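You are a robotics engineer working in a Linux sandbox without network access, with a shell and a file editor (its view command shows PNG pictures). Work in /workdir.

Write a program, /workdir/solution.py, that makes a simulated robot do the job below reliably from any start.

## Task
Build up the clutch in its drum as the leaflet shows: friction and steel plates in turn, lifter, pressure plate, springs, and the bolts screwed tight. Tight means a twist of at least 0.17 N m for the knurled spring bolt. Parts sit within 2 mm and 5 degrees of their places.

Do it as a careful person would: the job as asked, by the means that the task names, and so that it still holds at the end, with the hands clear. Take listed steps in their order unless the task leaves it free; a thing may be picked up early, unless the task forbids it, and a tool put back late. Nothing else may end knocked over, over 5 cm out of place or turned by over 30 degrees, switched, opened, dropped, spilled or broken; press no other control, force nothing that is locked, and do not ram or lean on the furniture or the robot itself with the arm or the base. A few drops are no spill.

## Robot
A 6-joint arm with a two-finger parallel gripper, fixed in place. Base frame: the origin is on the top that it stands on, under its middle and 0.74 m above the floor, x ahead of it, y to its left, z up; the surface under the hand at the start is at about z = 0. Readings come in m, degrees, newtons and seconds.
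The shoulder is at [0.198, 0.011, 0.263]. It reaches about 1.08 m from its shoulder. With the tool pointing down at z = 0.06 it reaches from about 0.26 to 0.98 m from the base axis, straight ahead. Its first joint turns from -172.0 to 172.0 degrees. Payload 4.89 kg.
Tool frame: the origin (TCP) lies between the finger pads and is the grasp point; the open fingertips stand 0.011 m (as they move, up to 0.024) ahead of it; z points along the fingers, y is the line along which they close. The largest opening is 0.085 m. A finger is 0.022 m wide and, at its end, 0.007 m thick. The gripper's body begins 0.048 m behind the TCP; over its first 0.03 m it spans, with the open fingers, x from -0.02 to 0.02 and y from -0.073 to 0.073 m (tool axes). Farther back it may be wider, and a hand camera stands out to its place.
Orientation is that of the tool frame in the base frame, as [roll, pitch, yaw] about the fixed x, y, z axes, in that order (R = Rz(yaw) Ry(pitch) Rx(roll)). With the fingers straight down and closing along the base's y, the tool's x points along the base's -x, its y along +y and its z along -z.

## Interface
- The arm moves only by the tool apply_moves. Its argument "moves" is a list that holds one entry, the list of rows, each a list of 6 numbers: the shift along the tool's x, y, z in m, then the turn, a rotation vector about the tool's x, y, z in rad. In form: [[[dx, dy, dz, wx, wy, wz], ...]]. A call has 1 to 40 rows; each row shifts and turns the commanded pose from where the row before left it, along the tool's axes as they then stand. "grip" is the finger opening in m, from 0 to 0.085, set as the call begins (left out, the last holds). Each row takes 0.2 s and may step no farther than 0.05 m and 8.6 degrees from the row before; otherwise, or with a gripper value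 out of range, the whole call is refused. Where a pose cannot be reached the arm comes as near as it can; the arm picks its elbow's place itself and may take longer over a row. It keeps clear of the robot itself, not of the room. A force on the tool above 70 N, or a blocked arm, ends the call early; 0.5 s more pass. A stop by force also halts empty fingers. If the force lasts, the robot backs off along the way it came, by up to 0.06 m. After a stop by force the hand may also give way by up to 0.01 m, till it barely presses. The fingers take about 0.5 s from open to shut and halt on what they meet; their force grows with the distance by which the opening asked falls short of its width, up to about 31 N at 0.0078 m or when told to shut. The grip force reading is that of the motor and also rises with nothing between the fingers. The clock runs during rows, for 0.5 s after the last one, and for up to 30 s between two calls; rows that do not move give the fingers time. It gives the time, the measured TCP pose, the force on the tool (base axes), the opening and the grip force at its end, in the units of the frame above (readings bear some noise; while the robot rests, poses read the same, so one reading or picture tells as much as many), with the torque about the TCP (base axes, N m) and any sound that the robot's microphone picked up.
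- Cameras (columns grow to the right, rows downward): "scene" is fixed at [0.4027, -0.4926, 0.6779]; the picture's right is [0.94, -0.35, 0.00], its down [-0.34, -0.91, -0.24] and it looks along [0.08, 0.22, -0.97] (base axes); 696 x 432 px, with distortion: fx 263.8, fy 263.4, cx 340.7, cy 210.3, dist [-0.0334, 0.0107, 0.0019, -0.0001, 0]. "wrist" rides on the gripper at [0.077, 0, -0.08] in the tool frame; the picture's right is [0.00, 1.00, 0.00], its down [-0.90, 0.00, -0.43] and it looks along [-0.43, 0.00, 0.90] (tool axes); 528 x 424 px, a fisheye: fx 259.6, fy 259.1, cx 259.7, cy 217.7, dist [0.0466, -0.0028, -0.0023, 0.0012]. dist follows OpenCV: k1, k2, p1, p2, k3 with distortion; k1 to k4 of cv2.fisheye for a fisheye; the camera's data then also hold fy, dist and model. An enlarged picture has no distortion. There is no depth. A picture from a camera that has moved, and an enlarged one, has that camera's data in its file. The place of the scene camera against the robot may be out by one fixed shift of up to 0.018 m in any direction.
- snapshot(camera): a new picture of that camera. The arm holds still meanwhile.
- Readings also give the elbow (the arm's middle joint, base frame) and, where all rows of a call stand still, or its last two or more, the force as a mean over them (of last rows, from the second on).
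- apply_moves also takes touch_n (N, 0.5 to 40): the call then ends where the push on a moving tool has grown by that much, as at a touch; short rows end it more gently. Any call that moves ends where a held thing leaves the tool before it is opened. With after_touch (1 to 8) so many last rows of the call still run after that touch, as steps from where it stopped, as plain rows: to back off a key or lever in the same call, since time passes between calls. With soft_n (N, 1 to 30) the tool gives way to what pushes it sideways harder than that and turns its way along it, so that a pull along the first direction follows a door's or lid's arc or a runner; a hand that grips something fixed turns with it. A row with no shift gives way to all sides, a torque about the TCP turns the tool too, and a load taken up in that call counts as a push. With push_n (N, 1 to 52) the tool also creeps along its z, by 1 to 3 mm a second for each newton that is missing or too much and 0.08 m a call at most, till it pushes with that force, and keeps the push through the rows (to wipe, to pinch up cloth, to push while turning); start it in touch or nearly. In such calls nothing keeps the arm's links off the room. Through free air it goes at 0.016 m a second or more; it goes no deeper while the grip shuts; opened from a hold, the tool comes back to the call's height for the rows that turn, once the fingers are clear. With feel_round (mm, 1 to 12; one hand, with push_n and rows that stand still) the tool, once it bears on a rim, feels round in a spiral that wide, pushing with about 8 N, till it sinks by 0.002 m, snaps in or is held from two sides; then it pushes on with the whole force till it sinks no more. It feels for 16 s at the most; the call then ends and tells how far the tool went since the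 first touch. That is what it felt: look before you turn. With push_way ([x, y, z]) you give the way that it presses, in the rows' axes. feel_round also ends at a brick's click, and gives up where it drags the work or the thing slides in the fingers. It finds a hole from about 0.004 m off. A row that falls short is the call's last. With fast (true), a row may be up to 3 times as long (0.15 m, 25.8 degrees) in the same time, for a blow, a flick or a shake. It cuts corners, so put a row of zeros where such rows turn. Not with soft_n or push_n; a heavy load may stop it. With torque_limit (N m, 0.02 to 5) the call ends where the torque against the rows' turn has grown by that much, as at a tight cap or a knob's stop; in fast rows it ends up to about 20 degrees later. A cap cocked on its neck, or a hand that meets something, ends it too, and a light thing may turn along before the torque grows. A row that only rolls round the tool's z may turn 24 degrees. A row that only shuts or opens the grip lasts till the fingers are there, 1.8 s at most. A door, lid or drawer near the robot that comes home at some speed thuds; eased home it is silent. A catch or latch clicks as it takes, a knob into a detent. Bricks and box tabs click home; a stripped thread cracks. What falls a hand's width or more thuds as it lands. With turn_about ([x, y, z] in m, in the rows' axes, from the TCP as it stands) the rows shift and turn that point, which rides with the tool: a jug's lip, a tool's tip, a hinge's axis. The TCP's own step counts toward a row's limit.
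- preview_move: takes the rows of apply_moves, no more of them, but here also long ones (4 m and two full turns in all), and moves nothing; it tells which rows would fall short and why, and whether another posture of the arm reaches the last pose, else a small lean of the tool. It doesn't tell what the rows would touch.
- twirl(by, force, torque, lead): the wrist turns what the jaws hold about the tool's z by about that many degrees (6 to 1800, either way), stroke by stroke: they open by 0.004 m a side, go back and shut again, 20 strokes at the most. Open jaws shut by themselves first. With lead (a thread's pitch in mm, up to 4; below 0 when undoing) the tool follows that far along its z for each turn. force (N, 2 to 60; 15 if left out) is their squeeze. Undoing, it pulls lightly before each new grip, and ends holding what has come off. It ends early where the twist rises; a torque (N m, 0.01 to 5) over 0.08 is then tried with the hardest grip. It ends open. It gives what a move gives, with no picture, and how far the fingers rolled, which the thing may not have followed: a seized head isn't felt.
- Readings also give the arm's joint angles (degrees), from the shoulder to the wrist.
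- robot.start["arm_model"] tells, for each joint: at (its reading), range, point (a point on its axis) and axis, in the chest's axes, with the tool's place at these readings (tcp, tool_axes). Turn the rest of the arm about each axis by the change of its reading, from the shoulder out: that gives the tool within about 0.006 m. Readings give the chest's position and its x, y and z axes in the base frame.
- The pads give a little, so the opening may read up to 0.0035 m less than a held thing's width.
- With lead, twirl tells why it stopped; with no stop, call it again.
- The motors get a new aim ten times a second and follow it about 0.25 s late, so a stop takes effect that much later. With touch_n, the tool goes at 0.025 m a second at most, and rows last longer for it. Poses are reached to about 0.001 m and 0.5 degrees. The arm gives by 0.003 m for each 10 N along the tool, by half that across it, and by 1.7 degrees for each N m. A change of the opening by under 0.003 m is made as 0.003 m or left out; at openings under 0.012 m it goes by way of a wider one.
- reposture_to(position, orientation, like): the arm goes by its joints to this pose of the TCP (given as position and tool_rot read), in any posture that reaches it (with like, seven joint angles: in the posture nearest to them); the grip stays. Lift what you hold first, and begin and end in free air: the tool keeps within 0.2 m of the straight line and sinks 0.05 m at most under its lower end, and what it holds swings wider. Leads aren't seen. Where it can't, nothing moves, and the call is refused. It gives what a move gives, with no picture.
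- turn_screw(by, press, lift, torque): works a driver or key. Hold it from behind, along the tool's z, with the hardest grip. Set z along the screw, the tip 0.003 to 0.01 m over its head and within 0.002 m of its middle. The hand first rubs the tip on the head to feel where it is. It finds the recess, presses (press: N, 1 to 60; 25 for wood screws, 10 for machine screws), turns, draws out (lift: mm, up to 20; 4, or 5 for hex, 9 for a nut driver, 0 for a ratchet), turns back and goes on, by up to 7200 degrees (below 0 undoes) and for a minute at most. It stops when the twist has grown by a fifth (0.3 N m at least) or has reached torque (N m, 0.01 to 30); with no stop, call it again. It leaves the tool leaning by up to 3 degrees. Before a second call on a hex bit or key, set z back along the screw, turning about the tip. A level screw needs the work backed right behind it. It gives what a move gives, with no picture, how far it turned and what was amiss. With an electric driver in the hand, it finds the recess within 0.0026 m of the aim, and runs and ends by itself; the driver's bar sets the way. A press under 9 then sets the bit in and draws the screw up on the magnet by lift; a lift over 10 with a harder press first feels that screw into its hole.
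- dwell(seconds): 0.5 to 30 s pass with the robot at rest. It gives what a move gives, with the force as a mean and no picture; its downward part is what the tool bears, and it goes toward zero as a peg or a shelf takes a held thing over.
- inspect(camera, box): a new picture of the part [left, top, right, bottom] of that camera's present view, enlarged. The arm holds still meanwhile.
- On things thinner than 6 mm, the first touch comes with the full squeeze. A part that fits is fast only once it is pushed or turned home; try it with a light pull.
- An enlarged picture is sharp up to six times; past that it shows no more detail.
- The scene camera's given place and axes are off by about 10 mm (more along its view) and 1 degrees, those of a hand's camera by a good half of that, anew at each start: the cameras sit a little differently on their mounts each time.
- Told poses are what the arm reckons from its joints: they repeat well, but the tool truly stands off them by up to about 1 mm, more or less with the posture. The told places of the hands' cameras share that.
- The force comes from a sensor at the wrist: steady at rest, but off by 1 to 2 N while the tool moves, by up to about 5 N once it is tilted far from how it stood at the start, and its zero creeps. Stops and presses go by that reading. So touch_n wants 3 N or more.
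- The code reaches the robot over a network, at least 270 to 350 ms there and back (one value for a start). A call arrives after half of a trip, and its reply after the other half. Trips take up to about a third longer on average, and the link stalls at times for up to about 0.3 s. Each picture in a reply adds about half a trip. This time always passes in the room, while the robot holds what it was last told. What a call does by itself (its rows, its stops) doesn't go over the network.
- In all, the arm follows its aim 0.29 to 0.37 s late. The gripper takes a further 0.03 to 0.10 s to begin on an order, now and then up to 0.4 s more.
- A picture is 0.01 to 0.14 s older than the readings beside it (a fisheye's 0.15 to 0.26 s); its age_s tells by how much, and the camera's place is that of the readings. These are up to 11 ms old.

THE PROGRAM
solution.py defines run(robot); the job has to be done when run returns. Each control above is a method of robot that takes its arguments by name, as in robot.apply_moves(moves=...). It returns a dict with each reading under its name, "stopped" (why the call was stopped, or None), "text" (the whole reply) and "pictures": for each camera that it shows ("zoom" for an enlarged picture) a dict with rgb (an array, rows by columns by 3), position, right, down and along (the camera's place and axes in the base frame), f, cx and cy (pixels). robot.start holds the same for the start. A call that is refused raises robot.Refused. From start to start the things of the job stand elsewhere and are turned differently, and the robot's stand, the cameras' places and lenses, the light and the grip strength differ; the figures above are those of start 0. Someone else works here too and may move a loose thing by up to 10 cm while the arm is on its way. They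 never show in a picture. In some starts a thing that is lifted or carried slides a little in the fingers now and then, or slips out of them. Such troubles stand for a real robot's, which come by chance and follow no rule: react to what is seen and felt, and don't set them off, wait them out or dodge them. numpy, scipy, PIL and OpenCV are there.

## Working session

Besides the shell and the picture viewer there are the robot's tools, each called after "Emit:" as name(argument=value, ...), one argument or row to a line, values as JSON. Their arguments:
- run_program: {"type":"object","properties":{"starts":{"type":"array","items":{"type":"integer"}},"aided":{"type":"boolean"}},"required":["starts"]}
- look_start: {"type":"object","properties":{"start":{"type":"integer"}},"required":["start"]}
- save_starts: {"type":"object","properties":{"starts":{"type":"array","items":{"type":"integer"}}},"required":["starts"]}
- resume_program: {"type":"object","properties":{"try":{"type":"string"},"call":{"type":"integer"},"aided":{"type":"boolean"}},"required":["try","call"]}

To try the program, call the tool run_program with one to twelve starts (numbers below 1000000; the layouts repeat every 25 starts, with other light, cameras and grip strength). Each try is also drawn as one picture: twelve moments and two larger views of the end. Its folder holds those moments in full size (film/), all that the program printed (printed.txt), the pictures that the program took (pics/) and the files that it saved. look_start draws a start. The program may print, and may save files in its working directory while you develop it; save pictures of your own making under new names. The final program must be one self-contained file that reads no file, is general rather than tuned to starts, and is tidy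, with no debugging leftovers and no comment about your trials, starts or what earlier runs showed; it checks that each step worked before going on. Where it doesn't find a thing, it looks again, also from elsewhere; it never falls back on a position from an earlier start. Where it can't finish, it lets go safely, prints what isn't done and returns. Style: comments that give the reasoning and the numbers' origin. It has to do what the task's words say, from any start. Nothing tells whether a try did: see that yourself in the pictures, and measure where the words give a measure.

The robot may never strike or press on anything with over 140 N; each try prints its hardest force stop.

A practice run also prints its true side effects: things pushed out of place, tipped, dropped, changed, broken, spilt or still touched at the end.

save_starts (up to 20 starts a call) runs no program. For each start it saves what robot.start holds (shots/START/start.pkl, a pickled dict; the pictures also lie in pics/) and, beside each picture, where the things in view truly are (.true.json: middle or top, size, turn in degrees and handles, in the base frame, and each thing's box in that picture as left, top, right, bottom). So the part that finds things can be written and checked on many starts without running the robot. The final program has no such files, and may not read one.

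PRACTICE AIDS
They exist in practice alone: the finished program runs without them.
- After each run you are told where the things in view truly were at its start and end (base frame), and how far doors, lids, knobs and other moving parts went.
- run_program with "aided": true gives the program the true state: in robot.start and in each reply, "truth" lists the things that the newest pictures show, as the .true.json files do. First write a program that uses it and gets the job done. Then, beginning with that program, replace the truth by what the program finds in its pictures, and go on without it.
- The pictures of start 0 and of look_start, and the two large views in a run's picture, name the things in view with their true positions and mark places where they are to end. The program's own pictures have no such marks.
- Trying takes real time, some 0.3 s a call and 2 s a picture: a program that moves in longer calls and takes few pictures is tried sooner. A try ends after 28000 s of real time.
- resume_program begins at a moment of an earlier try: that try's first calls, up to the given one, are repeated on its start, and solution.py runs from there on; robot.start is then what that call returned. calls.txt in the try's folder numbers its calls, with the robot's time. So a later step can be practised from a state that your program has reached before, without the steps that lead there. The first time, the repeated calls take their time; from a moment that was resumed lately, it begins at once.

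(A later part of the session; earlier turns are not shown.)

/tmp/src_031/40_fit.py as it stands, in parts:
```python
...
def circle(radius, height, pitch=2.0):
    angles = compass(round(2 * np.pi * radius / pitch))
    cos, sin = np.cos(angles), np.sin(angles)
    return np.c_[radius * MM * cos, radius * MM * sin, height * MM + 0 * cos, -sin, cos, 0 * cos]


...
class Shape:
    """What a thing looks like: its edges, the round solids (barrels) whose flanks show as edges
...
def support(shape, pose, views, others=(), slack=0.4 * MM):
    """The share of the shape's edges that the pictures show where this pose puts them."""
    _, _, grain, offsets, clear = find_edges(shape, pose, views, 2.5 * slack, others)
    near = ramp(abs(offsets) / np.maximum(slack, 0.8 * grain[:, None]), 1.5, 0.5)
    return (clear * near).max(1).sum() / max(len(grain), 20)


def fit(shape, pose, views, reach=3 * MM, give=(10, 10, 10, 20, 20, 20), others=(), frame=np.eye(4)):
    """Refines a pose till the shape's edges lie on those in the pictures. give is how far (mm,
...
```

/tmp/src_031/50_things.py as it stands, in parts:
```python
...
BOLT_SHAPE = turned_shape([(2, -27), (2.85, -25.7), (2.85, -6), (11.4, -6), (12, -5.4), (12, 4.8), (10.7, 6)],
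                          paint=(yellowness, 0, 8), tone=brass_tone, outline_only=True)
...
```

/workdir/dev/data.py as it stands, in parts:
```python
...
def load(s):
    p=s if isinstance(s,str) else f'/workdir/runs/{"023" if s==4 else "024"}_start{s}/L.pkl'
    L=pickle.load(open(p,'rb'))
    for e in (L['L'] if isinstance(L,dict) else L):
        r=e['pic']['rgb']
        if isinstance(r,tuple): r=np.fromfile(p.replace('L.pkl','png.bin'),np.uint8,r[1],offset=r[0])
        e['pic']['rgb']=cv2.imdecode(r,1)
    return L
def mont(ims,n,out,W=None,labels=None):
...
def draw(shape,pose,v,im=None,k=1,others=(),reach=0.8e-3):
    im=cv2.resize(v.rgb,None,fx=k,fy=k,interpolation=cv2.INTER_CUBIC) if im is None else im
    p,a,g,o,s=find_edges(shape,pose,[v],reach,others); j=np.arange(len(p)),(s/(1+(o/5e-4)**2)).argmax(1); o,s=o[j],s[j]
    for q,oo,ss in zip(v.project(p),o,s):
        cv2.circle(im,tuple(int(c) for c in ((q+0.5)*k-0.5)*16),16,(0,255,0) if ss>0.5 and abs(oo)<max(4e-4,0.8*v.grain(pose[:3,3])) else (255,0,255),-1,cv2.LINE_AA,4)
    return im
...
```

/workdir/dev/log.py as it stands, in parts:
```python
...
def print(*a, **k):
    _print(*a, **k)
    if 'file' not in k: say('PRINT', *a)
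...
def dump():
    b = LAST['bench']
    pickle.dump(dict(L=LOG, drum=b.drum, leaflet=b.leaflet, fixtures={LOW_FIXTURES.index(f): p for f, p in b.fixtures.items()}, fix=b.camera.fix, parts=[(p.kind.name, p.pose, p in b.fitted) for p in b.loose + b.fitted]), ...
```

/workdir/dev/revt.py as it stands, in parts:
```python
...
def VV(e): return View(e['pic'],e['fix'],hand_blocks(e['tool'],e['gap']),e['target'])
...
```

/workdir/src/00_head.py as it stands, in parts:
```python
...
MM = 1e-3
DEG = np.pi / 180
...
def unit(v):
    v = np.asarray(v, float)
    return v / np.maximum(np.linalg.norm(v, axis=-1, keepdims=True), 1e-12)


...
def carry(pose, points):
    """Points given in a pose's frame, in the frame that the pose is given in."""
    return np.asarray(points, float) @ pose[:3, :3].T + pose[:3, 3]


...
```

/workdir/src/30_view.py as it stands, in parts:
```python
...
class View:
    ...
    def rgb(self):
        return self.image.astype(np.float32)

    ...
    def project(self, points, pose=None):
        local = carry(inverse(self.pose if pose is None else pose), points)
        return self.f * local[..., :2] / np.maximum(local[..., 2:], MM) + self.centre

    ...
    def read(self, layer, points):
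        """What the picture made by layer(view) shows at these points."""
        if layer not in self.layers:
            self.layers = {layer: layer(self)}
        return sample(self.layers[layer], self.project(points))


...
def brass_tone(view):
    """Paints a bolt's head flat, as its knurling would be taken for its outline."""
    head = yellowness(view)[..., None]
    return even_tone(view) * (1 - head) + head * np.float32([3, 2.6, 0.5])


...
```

View /tmp/a.png

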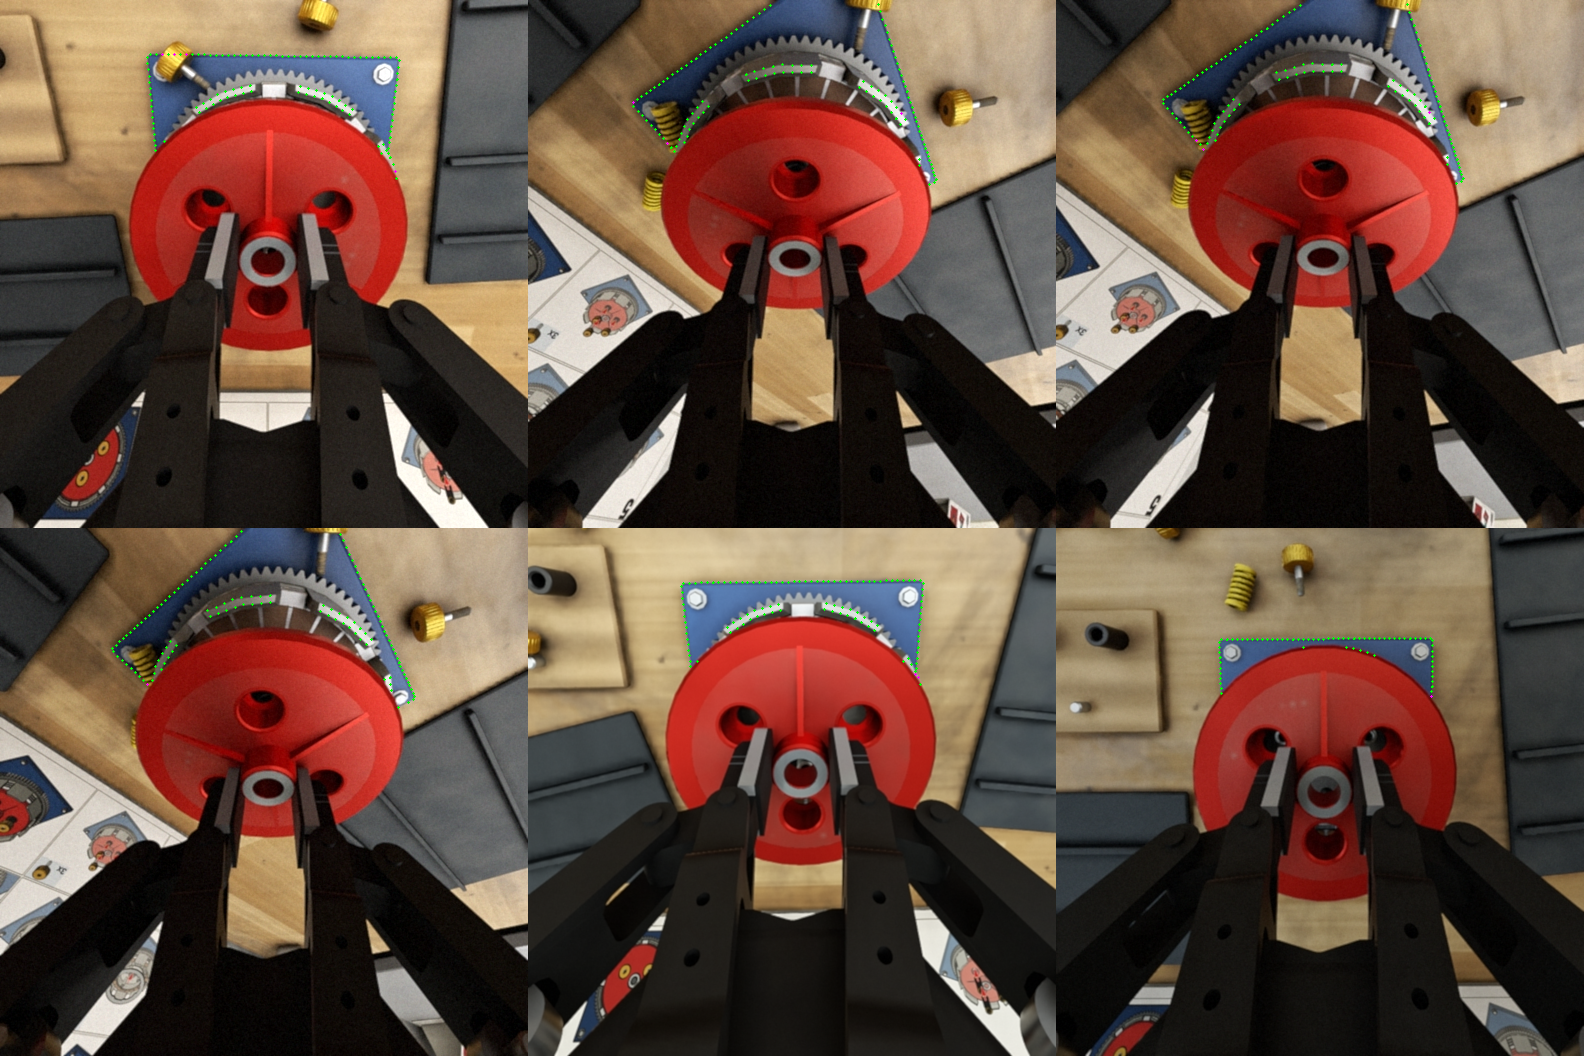

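```bash
cd /workdir && grep -n "PRINT" runs/032_start74/log.txt | head; grep -n "PRINT" runs/032_start59/log.txt | head -20; n=$(grep -n "bolt is not in its place" runs/032_start74/log.txt | head -1 | cut -d: -f1); sed -n "$((n-32)),$((n+12))p" runs/032_start74/log.txt | grep -v "plan " | cut -c1-210
```

```text
238:1059 c464 p108 PRINT Setback: a bolt is not in its place.
297:1267 c588 p118 PRINT Setback: the bolt does not go in.
378:1573 c753 p133 PRINT Setback: the bolt does not go in.
446:1818 c895 p141 PRINT Setback: the bolt does not go in.
511:2054 c1032 p149 PRINT Setback: the bolt does not go in.
579:2304 c1178 p157 PRINT Setback: the bolt does not go in.
646:2548 c1319 p165 PRINT Setback: the bolt does not go in.
715:2778 c1450 p173 PRINT Setback: the bolt does not go in.
812:3002 c1577 p181 PRINT calls 1577 pics 182 t 3001.5 cpu 169 missing ['bolt'] fixtures 3 MB 184
142:740 c301 p82 PRINT Setback: the fingers did not get hold of a lifter.
272:1250 c535 p122 PRINT Setback: a bolt is not in its place.
286:1309 c559 p127 PRINT Setback: the hand snagged on its way out.
293:1330 c568 p131 PRINT Setback: a spring is not in its place.
306:1385 c592 p138 PRINT Setback: the hand snagged on its way out.
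320:1436 c613 p143 PRINT Setback: the hand snagged on its way out.
334:1486 c634 p148 PRINT Setback: the hand snagged on its way out.
348:1537 c655 p153 PRINT Setback: the hand snagged on its way out.
492:2448 c878 p185 PRINT The clutch is built up and its bolts are tight.
493:2448 c878 p185 PRINT calls 878 pics 186 t 2448.3 cpu 196 missing [] fixtures 3 MB 188
954 c414 p99    . apply_moves  [ 99.3 276.6  37.5] F [0.4, 1.0, 0.1] Tz -0.01 gap 34.0  
963 c420 p99    . apply_moves  [ 99.5 276.8  27. ] F [0.1, 0.9, -0.1] Tz 0.0 gap 34.0  
964 c421 p99    . apply_moves {'grip': 0.0} [ 99.6 276.9  27.1] F [0.1, 1.1, 0.4] Tz 0.02 gap 23.6  
968 c422 p99    . apply_moves  [ 99.4 276.4  73.4] F [0.1, 1.1, -0.3] Tz 0.0 gap 23.6  
968 c423 p100     hold [0.81 0.81] [0.  0.1 0. ] [-0. -0.  1.] {err [0.1 0.5 0.1] y-14 t90} {err [-0.2  0.5  0.1] y-14 t90} (96.9 268.5 58.1 y73 t90)
968 c423 p100 > put (290.8 500.1 87.8 y-0 t0) Seat
974 c425 p101     hold [0.89 0.89] [-0.   0.1  0. ] [-0. -0.  0.] {err [-1.   0.2  0. ] y-150 t1} {err [-1.   0.3  0. ] y-150 t1} (290.0 499.3 134.5 y30 t0)
990 c433 p101    . apply_moves  [277.7 493.   96.6] F [-0.6, -0.4, 3.2] Tz 0.08 gap 23.1 stopped in row 16: the force on the tool changed b 
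992 c434 p101    . apply_moves {'grip': 0.034} [278.4 491.9  96.5] F [-0.9, -0.4, 2.3] Tz 0.03 gap 34.0  
995 c435 p101    . apply_moves  [277.8 491.5 140.5] F [-0.6, -0.9, 1.9] Tz 0.09 gap 34.0  
1003 c439 p103     sits pressure plate 0.76 (-0.2 0.4 -0.0 y0 t0) {err [0.8 0.1 0.3] y150 t0}
1003 c439 p103     sits spring 0.6 (-1.1 -1.0 0.7 y-0 t5) {err [-0.2  0.1 -0.2] y30 t0}
1003 c439 p103     sits spring 0.8 (0.4 0.1 -0.8 y0 t1) {err [ 0.8  0.1 -0.2] y-62 t180}
1003 c439 p103     sits bolt 0.7 (-0.1 0.1 -1.4 y0 t2) {err [ 0.8  0.1 -0.7] y-159 t0}
1003 c439 p103 > take bolt(31.0 523.2 11.7 y-89 t90){err [ 0.8  0.7 -0.3] y91 t90} Move(1.0 w24 g0.6 <0.1 lean40 cam-0.6 s1 way1.0> <0.3 lean50 cam+0.8 s1 way1.0>)
1010 c441 p104     confirm 0.86 0.9 1.6
1015 c443 p104    . apply_moves  [ 31.1 514.9  36.1] F [-2.5, -0.6, 2.0] Tz -0.22 gap 34.0  
1019 c445 p104    . apply_moves  [ 30.9 514.4  27.1] F [-2.5, -1.0, 2.1] Tz -0.21 gap 34.0  
1021 c446 p104    . apply_moves {'grip': 0.0} [ 30.9 514.4  27.3] F [-2.6, -0.7, 2.2] Tz -0.24 gap 23.6  
1024 c447 p104    . apply_moves  [ 31.1 514.7  70.2] F [-3.1, -0.6, 1.1] Tz -0.3 gap 23.6  
1024 c448 p105     hold [0.7  0.88] [-2.5  0.   4.4] [0. 1. 0.] {err [-0.3 -0.  -0.2] y-180 t90} {err [-0.4  4.7 -2.2] y-180 t90} (30.8 528.2 53.1 y91 t89)
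1024 c448 p105 > put (245.8 526.1 87.8 y120 t0) Seat
1030 c450 p106     hold [0.82 0.82] [-0.  0. -0.] [ 0. -0.  0.] {err [ 0.8 -1.6 -5.5] y120 t1} {err [ 0.7 -1.6 -5.5] y120 t1} (245.8 526.4 133.0 y120 t0)
1047 c458 p106    . apply_moves  [238.2 540.7  99.4] F [1.8, 0.7, 0.7] Tz -0.18 gap 23.6  
1049 c459 p106    . apply_moves {'grip': 0.034} [238.1 540.6  99.4] F [1.3, 0.6, 1.0] Tz -0.13 gap 34.0  
1052 c460 p106    . apply_moves  [237.9 540.4 145.7] F [1.6, 0.6, 0.3] Tz -0.17 gap 34.0  
1059 c464 p108     sits pressure plate 0.77 (0.1 0.0 0.1 y1 t0) {err [0.8 0.1 0.3] y150 t0}
1059 c464 p108     sits spring 0.66 (-0.7 0.5 0.9 y-0 t3) {err [ 0.8  0.1 -1.2] y-62 t180}
1059 c464 p108     sits bolt 0.73 (-0.3 -0.3 -0.0 y0 t4) {err [ 0.8  0.1 -0.7] y-159 t0}
1059 c464 p108     sits bolt 0.17 (-1.3 -0.7 3.4 y0 t2) {err [0.8 4.1 0.3] y107 t20}
1059 c464 p108 PRINT Setback: a bolt is not in its place.
1059 c464 p108 > find_again bolt [245.8 526.1  75. ]
1067 c468 p110   examine [bolt] [245.8 526.1  75. ] -> None
1081 c474 p113 > gather [View,View,View]
1090 c478 p115     sits pressure plate 0.72 (-0.1 0.1 -0.1 y1 t0) {err [0.8 0.1 0.3] y150 t0}
1090 c478 p115     sits spring 0.45 (-0.7 -0.2 -3.7 y0 t1) {err [-0.2  1.1 -1.2] y30 t1}
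1090 c478 p115     sits spring 0.69 (0.2 0.1 0.5 y0 t2) {err [ 0.8  0.1 -1.2] y-62 t180}
1090 c478 p115     sits bolt 0.75 (-0.3 -0.1 -0.5 y-0 t2) {err [ 0.8  0.1 -0.7] y-159 t0}
1090 c478 p115 > take bolt(241.1 382.6 11.6 y-118 t66){err [ 0.6  0.1 -1.7] y87 t66} Move(1.2 w24 g0.6 <0.3 lean16 cam-0.3 s1 way1.0> <0.3 lean50 cam+0.8 s1 way1.0>)
1095 c480 p116     confirm 0.93 0.3 2.1
1101 c482 p116    . apply_moves  [240.4 381.4  37.7] F [-1.3, 0.2, 1.2] Tz -0.01 gap 33.7  
1104 c483 p116    . apply_moves  [239.8 381.   29.6] F [-1.0, -0.2, 1.2] Tz 0.0 gap 33.7  
```

```bash
cd /workdir && cat > /tmp/v.py <<'EOF'
exec(open('/workdir/dev/revt.py').read())
L=load('runs/032_start74/L.pkl'); E=L['L']
ims=[]
for i in (105,106):
    e=E[i]; v=VV(e); ims.append(draw(BOLT_SHAPE,e['tool']@e['hold'],v))
for i in (107,108,109,110):
    ims.append(E[i]['pic']['rgb']); print(i,[(t['name'][-6:],t['centre'],t['yaw'],t['tilt']) for t in E[i]['truth'] if t['centre'][2]>0.06])
mont(ims,3,'/tmp/a.png',W=440)
EOF
OMP_NUM_THREADS=1 python /tmp/v.py
```

```text
107 [('spring', [0.246, 0.525, 0.062], 30.0, 1), ('spring', [0.291, 0.5, 0.062], -90.0, 180), ('spring', [0.245, 0.474, 0.062], -62.0, 180), ('g bolt', [0.245, 0.522, 0.077], 107.0, 20), ('g bolt', [0.29, 0.5, 0.078], -159.0, 0), ('eaflet', [0.539, 0.598, 0.133], -91.0, 0)]
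108 [('spring', [0.246, 0.525, 0.062], 30.0, 1), ('spring', [0.291, 0.5, 0.062], -90.0, 180), ('spring', [0.245, 0.474, 0.062], -62.0, 180), ('g bolt', [0.245, 0.522, 0.077], 107.0, 20), ('g bolt', [0.29, 0.5, 0.078], -159.0, 0), ('eaflet', [0.539, 0.598, 0.133], -91.0, 0)]
109 [('spring', [0.246, 0.525, 0.062], 30.0, 1), ('spring', [0.291, 0.5, 0.062], -90.0, 180), ('spring', [0.245, 0.474, 0.062], -62.0, 180), ('g bolt', [0.245, 0.522, 0.077], 107.0, 20), ('g bolt', [0.29, 0.5, 0.078], -159.0, 0), ('eaflet', [0.539, 0.598, 0.133], -91.0, 0)]
110 [('spring', [0.246, 0.525, 0.062], 30.0, 1), ('spring', [0.291, 0.5, 0.062], -90.0, 180), ('spring', [0.245, 0.474, 0.062], -62.0, 180), ('g bolt', [0.245, 0.522, 0.077], 107.0, 20), ('g bolt', [0.29, 0.5, 0.078], -159.0, 0), ('eaflet', [0.539, 0.598, 0.133], -91.0, 0)]
```

View /tmp/a.png

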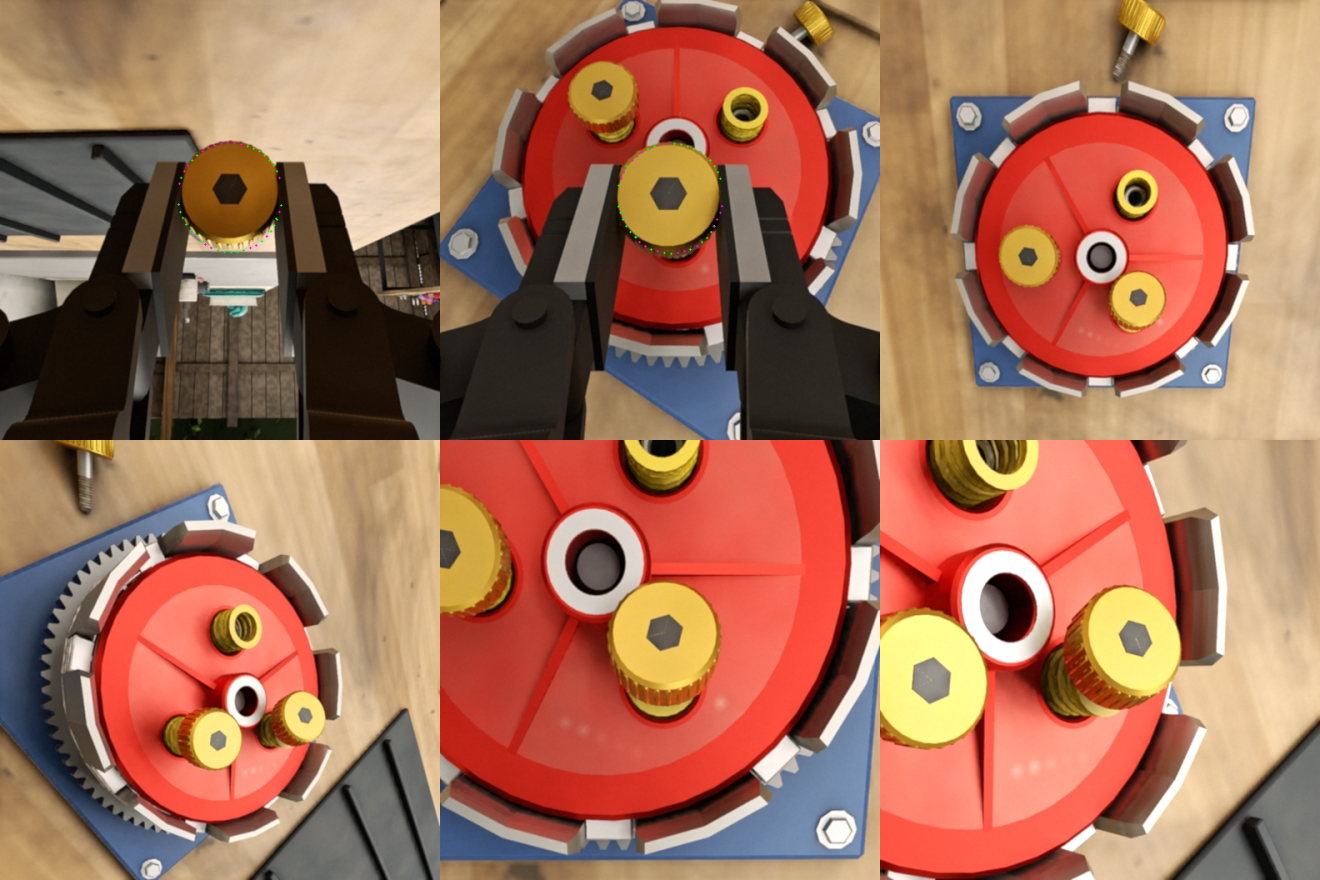

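```bash
cd /workdir && sed -n "136,146p;254,325p" runs/032_start59/log.txt | grep -v "plan \|sits pressure" | cut -c1-200
```

```text
722 c292 p82     confirm 0.89 0.3 0.2
726 c293 p82    . apply_moves  [381.7   1.6  51.4] F [0.7, 1.9, -0.7] Tz 0.11 gap 22.1  
736 c299 p82    . apply_moves  [381.    1.3  43.6] F [0.5, 1.3, -0.5] Tz 0.08 gap 22.1  
738 c300 p82    . apply_moves {'grip': 0.0} [380.2   1.8  42.8] F [0.3, 1.6, -0.8] Tz 0.08 gap 0.0  
740 c301 p82    . apply_moves {'grip': 0.0218} [380.2   1.8  42.7] F [0.1, 1.7, -0.7] Tz 0.08 gap 22.1  
740 c301 p82 ! take Trouble the fingers did not get hold of a lifter 
740 c301 p82 PRINT Setback: the fingers did not get hold of a lifter.
743 c302 p82    . apply_moves  [380.7   1.3  87.6] F [0.8, 1.6, -1.5] Tz 0.08 gap 22.1  
743 c302 p82 > find_again lifter [378.8   3.   12. ]
749 c306 p84   examine [lifter] [378.8   3.   12. ] -> None
755 c308 p85 > gather [View]
1188 c502 p118    . apply_moves {'grip': 0.0} [484.7 333.4  27.4] F [-1.0, -1.7, 1.5] Tz 0.14 gap 23.7  
1192 c503 p118    . apply_moves  [484.7 333.4  71.3] F [-0.5, -1.5, -0.2] Tz 0.09 gap 23.7  
1192 c504 p119     hold [0.67 0.89] [-2.4  0.   4.5] [-0.  3. -0.] {err [-0.8  0.3 -0.1] y-145 t90} {err [ 2.8 -2.6 -2.6] y-145 t90} (494.8 325.1 54.0 y-40 t87)
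1192 c504 p119 > put (615.4 269.6 88.1 y75 t0) Seat
1199 c506 p120     hold [0.79 0.79] [-0.3  0.  -0.2] [ 0. -0.  0.] {err [-1.4 -3.3 -5.1] y75 t7} {err [-1.3 -3.  -5.2] y75 t7} (615.6 270.0 132.3 y75 t0)
1214 c514 p120    . apply_moves  [619.9 285.5 112.3] F [-0.8, 1.2, -0.1] Tz 0.03 gap 23.7 stopped in row 10: the force on the tool changed b 
1216 c515 p120    . apply_moves  [619.9 285.4 112.3] F [-0.5, 0.8, 0.6] Tz 0.01 gap 23.7 stopped in row 4: the force on the tool changed by 
1217 c516 p120    . apply_moves  [619.3 284.8 116.2] F [-0.3, 1.1, -1.3] Tz -0.02 gap 23.7  
1226 c522 p120    . apply_moves  [619.9 287.4 112.5] F [-0.9, 0.7, -0.2] Tz 0.03 gap 23.7 stopped in row 5: the force on the tool changed by 
1228 c523 p120    . apply_moves  [619.8 287.2 112.5] F [-0.3, 1.3, 0.2] Tz 0.01 gap 23.7 stopped in row 4: the force on the tool changed by 
1229 c524 p120    . apply_moves  [619.8 287.  116.4] F [-0.1, 0.8, -1.3] Tz -0.05 gap 23.7  
1238 c529 p120    . apply_moves  [619.1 283.4  99.7] F [-0.7, 1.0, 1.2] Tz 0.04 gap 23.7  
1240 c530 p120    . apply_moves {'grip': 0.034} [619.  283.4  99.4] F [0.0, 0.9, -0.5] Tz -0.03 gap 33.9  
1243 c531 p120    . apply_moves  [618.7 284.5 146.7] F [-0.3, 1.1, -1.2] Tz -0.03 gap 33.9  
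1250 c535 p122     sits spring 0.76 (0.4 -0.0 -0.5 y0 t2) {err [-0.2  0.7 -0.9] y-75 t180}
1250 c535 p122     sits bolt 0.77 (-0.0 0.5 -0.1 y-0 t1) {err [ 0.1  0.5 -0.4] y166 t0}
1250 c535 p122     sits bolt 0.42 (-1.3 -1.3 2.1 y-0 t1) {err [-0.6  1.6  4.6] y71 t8}
1250 c535 p122 PRINT Setback: a bolt is not in its place.
1250 c535 p122 > find_again bolt [615.4 269.6  75. ]
1258 c539 p124   examine [bolt] [615.4 269.6  75. ] -> bolt(616.2 266.9 83.1 y-87 t6){err [ 0.1  0.  -0.4] y71 t8}
1269 c543 p126     sits spring 0.75 (0.1 0.0 -0.6 y-0 t1) {err [-0.2  0.7 -0.9] y-75 t180}
1269 c543 p126     sits bolt 0.78 (0.1 0.6 -0.2 y-0 t1) {err [ 0.1  0.5 -0.4] y166 t0}
1269 c543 p126 > take bolt(616.2 266.9 83.1 y-87 t6){err [ 0.1  0.  -0.4] y71 t8} Move(0.9 w24 g0.6 <0.2 lean44 cam-0.7 s1 way0.7> <0.1 lean40 cam+0.6 s1 way1.0>)
1284 c545 p127     confirm 0.69 0.4 0.3
1294 c550 p127    . apply_moves  [615.2 287.2  99.3] F [0.1, 0.2, 0.1] Tz -0.08 gap 33.6  
1303 c556 p127    . apply_moves  [615.4 280.9  92.6] F [-0.3, 0.3, -0.1] Tz -0.04 gap 33.6  
1305 c557 p127    . apply_moves {'grip': 0.0} [615.3 281.   92.6] F [-0.3, 0.4, -0.4] Tz -0.05 gap 23.7  
1307 c558 p127    . apply_moves  [615.  283.5  95.4] F [-0.1, -0.7, -0.4] Tz -0.02 gap 23.7 stopped in row 4: the force on the tool changed by 
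1309 c559 p127    . apply_moves {'grip': 0.034} [615.  283.5  95.5] F [-0.2, 0.0, -0.1] Tz -0.05 gap 33.9  
1309 c559 p127 ! take Trouble the hand snagged on its way out 
1309 c559 p127 PRINT Setback: the hand snagged on its way out.
1312 c560 p127    . apply_moves  [613.5 312.8 125.9] F [-0.1, -0.6, -0.4] Tz -0.05 gap 33.9  
1312 c560 p127 > find_again bolt [615.8 269.4  75. ]
1319 c564 p129   examine [bolt] [615.8 269.4  75. ] -> bolt(616.1 269.1 87.7 y-176 t4){err [ 0.9  0.2 -0.7] y72 t0}
1330 c568 p131     sits spring 0.0 (0.0 0.0 0.0 y0 t0) {err [ 10.8 -30.3  -9.9] y-143 t90}
1330 c568 p131     sits bolt 0.7 (0.4 -0.2 -0.8 y-0 t2) {err [ 0.1  0.5 -0.4] y166 t0}
1330 c568 p131 PRINT Setback: a spring is not in its place.
1330 c568 p131 > find_again spring [578.8 232.7  61.1]
1347 c576 p135   examine [spring] [578.8 232.7  61.1] -> spring(567.9 262.7 69.9 y-52 t80){err [-0.1 -0.3 -1.1] y-143 t90}
1356 c580 p137     sits bolt 0.71 (0.6 -0.2 -0.8 y-0 t2) {err [ 0.1  0.5 -0.4] y166 t0}
1356 c580 p137 > take bolt(616.1 269.1 87.7 y-176 t4){err [ 0.9  0.2 -0.7] y72 t0} Move(1.0 w24 g0.6 <0.3 lean46 cam+0.7 s1 way1.0> <0.1 lean40 cam-0.6 s1 way1.0>)
1366 c582 p138     confirm 0.92 0.9 3.1
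1371 c583 p138    . apply_moves  [629.2 273.6 106.1] F [0.1, 1.7, -2.0] Tz 0.13 gap 34.6  
1380 c589 p138    . apply_moves  [629.9 274.4  98. ] F [0.1, 2.0, -2.2] Tz 0.17 gap 34.6  
1382 c590 p138    . apply_moves {'grip': 0.0} [629.9 274.6  98.2] F [0.3, 3.3, -1.6] Tz 0.17 gap 23.0  
1383 c591 p138    . apply_moves  [629.9 274.5  98.3] F [0.8, 3.7, -1.7] Tz 0.11 gap 23.0 stopped in row 3: the force on the tool changed by 
1385 c592 p138    . apply_moves {'grip': 0.034} [629.8 274.3  98.4] F [0.0, 1.9, -1.9] Tz 0.16 gap 33.9  
1385 c592 p138 ! take Trouble the hand snagged on its way out 
1385 c592 p138 PRINT Setback: the hand snagged on its way out.
1389 c593 p138    . apply_moves  [629.2 273.7 141.9] F [0.6, 1.9, -2.5] Tz 0.12 gap 33.9  
1389 c593 p138 > find_again bolt [616.  269.5  75. ]
1395 c597 p140   examine [bolt] [616.  269.5  75. ] -> bolt(616.4 269.5 87.2 y102 t4){err [ 0.5 -0.1 -1.3] y73 t0}
1406 c601 p142     sits bolt 0.69 (0.9 0.5 -1.2 y0 t2) {err [ 0.1  0.5 -0.4] y166 t0}
1406 c601 p142 > take bolt(616.4 269.5 87.2 y102 t4){err [ 0.5 -0.1 -1.3] y73 t0} Move(0.9 w24 g0.6 <0.2 lean46 cam-0.7 s1 way1.0> <0.1 lean40 cam+0.6 s1 way1.0>)
1417 c603 p143     confirm 0.72 1.5 0.8
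1421 c604 p143    . apply_moves  [618.8 255.4 105.7] F [-0.1, -0.3, -0.4] Tz 0.04 gap 33.6  
1431 c610 p143    . apply_moves  [618.7 255.7  96.4] F [-0.3, -0.3, -1.1] Tz 0.02 gap 33.6  
1433 c611 p143    . apply_moves {'grip': 0.0} [618.6 255.7  96.4] F [-0.7, -0.5, -0.8] Tz 0.0 gap 23.0  
1434 c612 p143    . apply_moves  [618.6 255.7  96.5] F [-1.1, -1.8, -1.3] Tz 0.05 gap 23.0 stopped in row 3: the force on the tool changed by 
1436 c613 p143    . apply_moves {'grip': 0.034} [618.8 255.8  96.6] F [-0.4, -0.4, -1.1] Tz 0.0 gap 33.9  
1436 c613 p143 ! take Trouble the hand snagged on its way out 
1436 c613 p143 PRINT Setback: the hand snagged on its way out.
1439 c614 p143    . apply_moves  [620.7 255.8 141.3] F [-0.3, 0.2, -2.0] Tz 0.02 gap 33.9  
1439 c614 p143 > find_again bolt [615.6 269.4  75. ]
1447 c618 p145   examine [bolt] [615.6 269.4  75. ] -> bolt(615.7 270.1 87.4 y-124 t5){err [ 0.2  1.9 -1. ] y73 t0}
1457 c622 p147     sits bolt 0.79 (-0.2 0.2 0.5 y-0 t4) {err [ 0.1  0.5 -0.4] y166 t0}
```

```bash
cd /workdir && n=$(grep -n " c181 " runs/032_start63/log.txt | head -1 | cut -d: -f1); sed -n "$((n-22)),$((n+8))p" runs/032_start63/log.txt | grep -v "plan " | cut -c1-210; grep -n "^ *18[01]\b" runs/032_start63/calls.txt | cut -c1-400
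```

```text
402 c136 p55    . apply_moves  [201.8 461.9  34.3] F [0.0, 1.1, 0.6] Tz 0.01 gap 68.4  
411 c142 p55    . apply_moves  [201.2 462.5  28.4] F [-0.2, 0.4, 0.2] Tz 0.01 gap 68.4  
413 c143 p55    . apply_moves {'grip': 0.0755} [201.2 462.4  28.4] F [0.0, 0.5, 0.2] Tz 0.02 gap 75.3  
415 c144 p55    . apply_moves  [201.2 462.4  25.7] F [0.2, 0.5, 0.2] Tz 0.01 gap 75.3  
417 c145 p55    . apply_moves {'grip': 0.085} [201.2 462.4  25.5] F [0.2, 0.5, -0.3] Tz 0.01 gap 85.5  
420 c146 p55    . apply_moves  [201.2 462.1  70.4] F [0.3, 0.7, -0.7] Tz -0.02 gap 85.5  
420 c147 p56     hold [0.97 0.97] [-0.1 -0.3 -0. ] [ 1. -0. -0.] {err [-0.7  0.1 -0.2] y-75 t0} {err [-0.5 -0.1 -0.2] y-75 t0} (201.5 461.9 62.8 y15 t1)
420 c147 p56 > put (309.7 49.5 64.6 y-0 t0) Seat
428 c149 p56    . reposture_to  [450.5 511.6 182.1] F [-1.8, -1.1, 5.0] Tz -0.34 gap 86.1  
433 c151 p57     hold [0.94 0.94] [-0.  -0.1  0. ] [-0. -0. -0.] {err [0.1 0.1 0.2] y90 t0} {err [0.1 0.1 0.2] y90 t0} (309.1 50.1 113.2 y180 t0)
449 c159 p57    . apply_moves  [311.1  49.   74.4] F [0.1, 0.5, 0.1] Tz 0.0 gap 85.5  
451 c160 p57    . apply_moves {'grip': 0.07200000000000001} [311.   49.   74.2] F [0.3, 0.3, 1.2] Tz 0.0 gap 72.9  
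454 c161 p57    . apply_moves  [309.7  49.4 119.8] F [0.0, 0.5, 0.0] Tz -0.01 gap 72.9  
462 c165 p59     sits steel plate 0.9 (-0.4 0.6 -0.4 y-0 t0) {err [-0.3 -1.5 -0.4] y90 t0}
462 c165 p59 > take friction plate(213.1 292.8 15.4 y4 t0){err [ 0.1 -0.2 -0.6] y-86 t0} Move(1.2 w82 g0.0 <0.4 lean0 cam-0.0 s1 way1.0> <0.8 lean0 cam-0.0 s-1 way1.0>)
470 c167 p59    . reposture_to  [346. 347. 183.] F [-0.7, -0.1, 4.8] Tz -0.17 gap 85.2  
476 c169 p60     confirm 0.82 0.4 0.2
483 c172 p60    . apply_moves  [213.1 293.2  33.6] F [0.3, 0.7, 0.7] Tz 0.01 gap 72.3  
492 c178 p60    . apply_moves  [213.1 292.3  28.3] F [0.7, 0.7, 0.5] Tz 0.02 gap 72.3  
494 c179 p60    . apply_moves {'grip': 0.08} [213.1 292.3  28.5] F [0.7, 0.9, 1.4] Tz 0.02 gap 80.4  
495 c180 p60    . apply_moves  [213.  292.   27.3] F [0.7, 0.6, 0.6] Tz 0.01 gap 80.4 stopped in row 5: the force on the tool changed by 
496 c181 p60    . apply_moves {'grip': 0.085} [213.2 292.4  28.2] F [1.1, 0.7, 2.9] Tz -0.04 gap 85.2 stopped in row 1: the force on the tool passed its 
500 c182 p60    . apply_moves  [213.7 292.   69. ] F [0.1, 0.7, -0.2] Tz -0.03 gap 84.0  
500 c183 p61     hold [0.89 0.89] [-0.1 -0.2 -0. ] [-0. -0. -0.] {err [-0.1 -0.1 -0.4] y-86 t0} {err [ 0.1 -0.3 -0.4] y-86 t0} (214.1 291.7 58.6 y5 t1)
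500 c183 p61 > put (309.7 49.5 66.1 y-0 t0) Seat
508 c185 p61    . reposture_to  [431.1 424.1 182.4] F [-2.2, -0.9, 5.3] Tz -0.37 gap 84.0  
513 c187 p62     hold [0.83 0.83] [ 0. -0.  0.] [-0.  0.  0.] {err [ 0.2  0.9 -0.4] y90 t0} {err [ 0.2  0.9 -0.4] y90 t0} (308.2 50.9 111.6 y180 t0)
528 c195 p62    . apply_moves  [309.9  49.1  73.1] F [0.1, 0.6, 0.4] Tz 0.01 gap 84.0  
530 c196 p62    . apply_moves {'grip': 0.0765} [309.9  49.1  73.1] F [0.2, 0.9, 0.5] Tz 0.0 gap 75.9  
534 c197 p62    . apply_moves  [310.1  50.  121.8] F [0.2, 1.4, 0.4] Tz -0.01 gap 75.9  
180:180 495.3 s apply_moves
181:181 496.4 s apply_moves
```

```bash
cd /workdir && cp -r src /tmp/src_032 && cat dev/holdt.py; cat > /tmp/v.py <<'EOF'
exec(open('/workdir/dev/revt.py').read())
L=load('runs/032_start74/L.pkl'); E=L['L']
ims=[]
for i in (105,106,100):
    e=E[i]; v=VV(e); c=v.project((e['tool']@e['hold'])[:3,3]).astype(int)
    s=np.s_[max(c[1]-90,0):c[1]+90,c[0]-90:c[0]+90]
    ims+= [v.rgb[s], brass_tone(v)[s]*70]
mont(ims,4,'/tmp/a.png',W=380)
EOF
OMP_NUM_THREADS=1 python /tmp/v.py
```

```text
# replays check_hold offline on logged pictures; optional injected error of the nominal hold
exec(open('/workdir/dev/data.py').read())
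import sys, types
K={k.name:k for k in KINDS}
def terr(kind,pose,TR):
    key = {'spring': 'clutch spring'}.get(kind.name, kind.name)
    c = carry(pose, [0, 0, {'bolt': -0.0105, 'lifter': 0.001,'pressure plate':-0.0005}.get(kind.name, 0)])
    T = [t for t in TR if key in t['name']]
    if not T: return None
    t = min(T, key=lambda t: np.linalg.norm(t['centre'] - c)); return (c-t['centre'])/MM
LOG=[{}]; OUT=[]
def say(*a): OUT.append(a)
def truth_err(k,p): return ''
def P(T): return ''
inj=np.array([float(x) for x in sys.argv[1].split(',')])
R={}
for d in sys.argv[2:]:
    L=load(d+'/L.pkl')
    for i,e in enumerate(L['L'] if isinstance(L,dict) else L):
        if 'hold' not in e: continue
        kind=K[e['kind']]
        v=View(e['pic'],e['fix'],hand_blocks(e['tool'],e['gap']),e['target'])
        j=Job.__new__(Job); j.arm=types.SimpleNamespace(pose=e['tool'],gap=e['gap'])
        j.camera=types.SimpleNamespace(shoot=lambda *a:v,mount=inverse(e['tool'])@v.pose)
        e0=terr(kind,e['tool']@e['hold'],e['truth'])
        if e0 is None: continue
        hold=e['hold'] if np.linalg.norm(e0)<1.5 else inverse(e['tool'])@shift(*-e0*MM)@e['tool']@e['hold']
        h=shift(*inj[:3]*MM)@hold; h[:3,:3]=turn(y=inj[3]*DEG)[:3,:3]@h[:3,:3]
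        j.held=Part(kind,None); j.grip=kind.grips[0]._replace(pose=inverse(h)); j.back_down=lambda:None
        try: j.check_hold()
        except Trouble: R.setdefault(kind.name,[]).append((np.nan,)*4); continue
        got=inverse(j.grip.pose)
        R.setdefault(kind.name,[]).append((apart(got,hold)[0]/MM,np.arccos(np.clip(got[:3,2]@hold[:3,2],-1,1))/DEG,OUT[-1][1][0],OUT[-1][1][1:].max()))
for k,r in R.items():
    r=np.array(r); print(f'{k:15}',len(r),'lost',np.isnan(r[:,0]).sum(),*[f'{n} {np.nanpercentile(r[:,c],[0,50,90,100]).round(2 if c>1 else 1)}' for c,n in enumerate(('mm','deg','firm','free'))])
```

View /tmp/a.png

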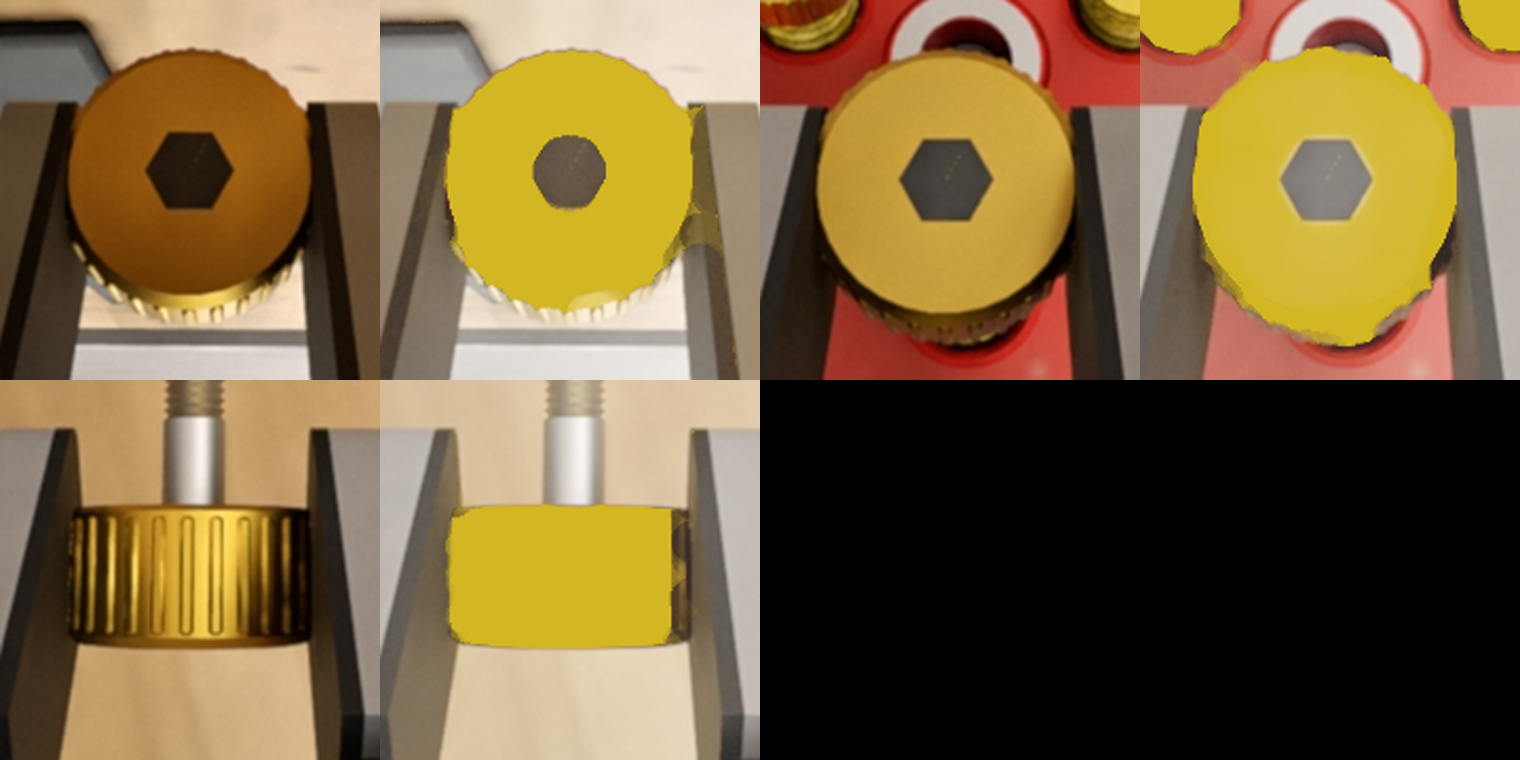

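```bash
cd /workdir && nproc && free -g | head -2 && cat > dev/bolts.py <<'EOF'
# collects logged bolt pictures (holds, examines, look-ins) with truth into /tmp/bolts.pkl
exec(open('/workdir/dev/revt.py').read())
H,X,S=[],[],[]
for d in sorted(glob.glob('runs/03[12]_*')):
    L=load(d+'/L.pkl'); E=L['L']; meta={k:v for k,v in L.items() if k!='L'}
    for i,e in enumerate(E):
        e['id']=f"{d[-2:]}:{i}"
        if e.get('kind') in('bolt','spring','lifter'): H.append(e)
        pair=i+1<len(E) and np.allclose(e.get('target',0),E[i+1].get('target',1))
        if pair and 'examine' in e['by'] and 'examine' in E[i+1]['by'] and e['radius']<0.05 and not (X and X[-1]['L'][1] is e): X.append(dict(meta,L=E[i:i+2]))
        if pair and 'look_in' in e['by'] and not (S and S[-1]['L'][1] is e) and any(n=='spring' and f for n,p,f in e['parts']): S.append(dict(meta,L=E[i:i+2]))
print(len(H),len(X),len(S))
for n,x in zip('HXS',(H,X,S)): pickle.dump(x,open(f'/tmp/set{n}.pkl','wb'))
EOF
OMP_NUM_THREADS=1 python dev/bolts.py; cat > /tmp/v.py <<'EOF'
exec(open('/workdir/dev/revt.py').read())
H=pickle.load(open('/tmp/setH.pkl','rb'))
for e in H:
    if e['kind']!='bolt' or 'take' not in e['by']: continue
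    p=e['tool']@e['hold']; v=VV(e); c=carry(p,[0,0,-.0105]); T=[t for t in e['truth'] if 'bolt' in t['name'] and np.linalg.norm(t['centre']-c)<1.2e-3]
    ang=np.arccos(unit(v.eye-p[:3,3])@p[:3,2])/DEG
    if not T or ang>65: continue
    out=[]
    for r,rs in ((10.7,np.arange(10.2,11.9,.1)),(3.6,np.arange(3,4.3,.1))):
        S=Shape([],[circle(r,6,1)]); q=fit(S,p,[v],1.2*MM,(1,1,.01,.01,.01,.01),frame=p)
        s=[support(Shape([],[circle(x,6,1)]),q,[v],slack=0.2*MM) for x in rs]; out+= [round(rs[np.argmax(s)],1),round(max(s),2)]
    print(e['id'],round(ang),out)
EOF
OMP_NUM_THREADS=1 python /tmp/v.py
```

```text
2
               total        used        free      shared  buff/cache   available
Mem:               3           0           3           0           0           3
347 252 193
50:151 6 [10.8, 0.85, 3.6, 0.78]
55:110 20 [10.8, 0.76, 3.6, 0.78]
61:114 14 [10.7, 0.87, 3.6, 0.79]
62:108 12 [11.8, 0.78, 3.6, 0.79]
62:113 11 [10.8, 0.87, 3.6, 0.79]
62:118 22 [10.8, 0.73, 3.6, 0.79]
64:106 14 [10.8, 0.7, 3.6, 0.78]
64:111 24 [10.8, 0.81, 3.6, 0.79]
64:116 26 [10.8, 0.66, 3.6, 0.8]
68:116 14 [10.8, 0.98, 3.6, 0.79]
68:126 14 [10.7, 0.77, 3.6, 0.79]
69:98 13 [10.8, 0.87, 3.6, 0.77]
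53:103 13 [10.8, 0.79, 3.6, 0.76]
54:164 12 [10.8, 0.87, 3.6, 0.78]
59:119 15 [10.8, 0.78, 3.5, 0.77]
59:176 25 [10.9, 0.75, 3.6, 0.79]
70:107 14 [10.8, 0.73, 3.6, 0.79]
70:112 15 [10.8, 0.73, 3.6, 0.8]
71:114 15 [10.8, 0.9, 3.6, 0.75]
71:119 16 [10.8, 0.74, 3.6, 0.78]
72:107 14 [10.8, 0.92, 3.6, 0.78]
72:112 14 [10.8, 0.91, 3.6, 0.8]
72:117 64 [10.8, 0.97, 3.7, 0.92]
74:105 12 [10.8, 0.65, 3.6, 0.79]
74:132 12 [10.8, 0.83, 3.6, 0.77]
74:140 12 [10.8, 0.97, 3.6, 0.79]
74:148 12 [10.9, 0.91, 3.6, 0.8]
74:156 13 [10.8, 0.96, 3.6, 0.78]
74:164 12 [10.9, 0.91, 3.6, 0.77]
74:172 13 [10.8, 0.94, 3.6, 0.78]
74:180 12 [10.8, 0.94, 3.6, 0.81]
```

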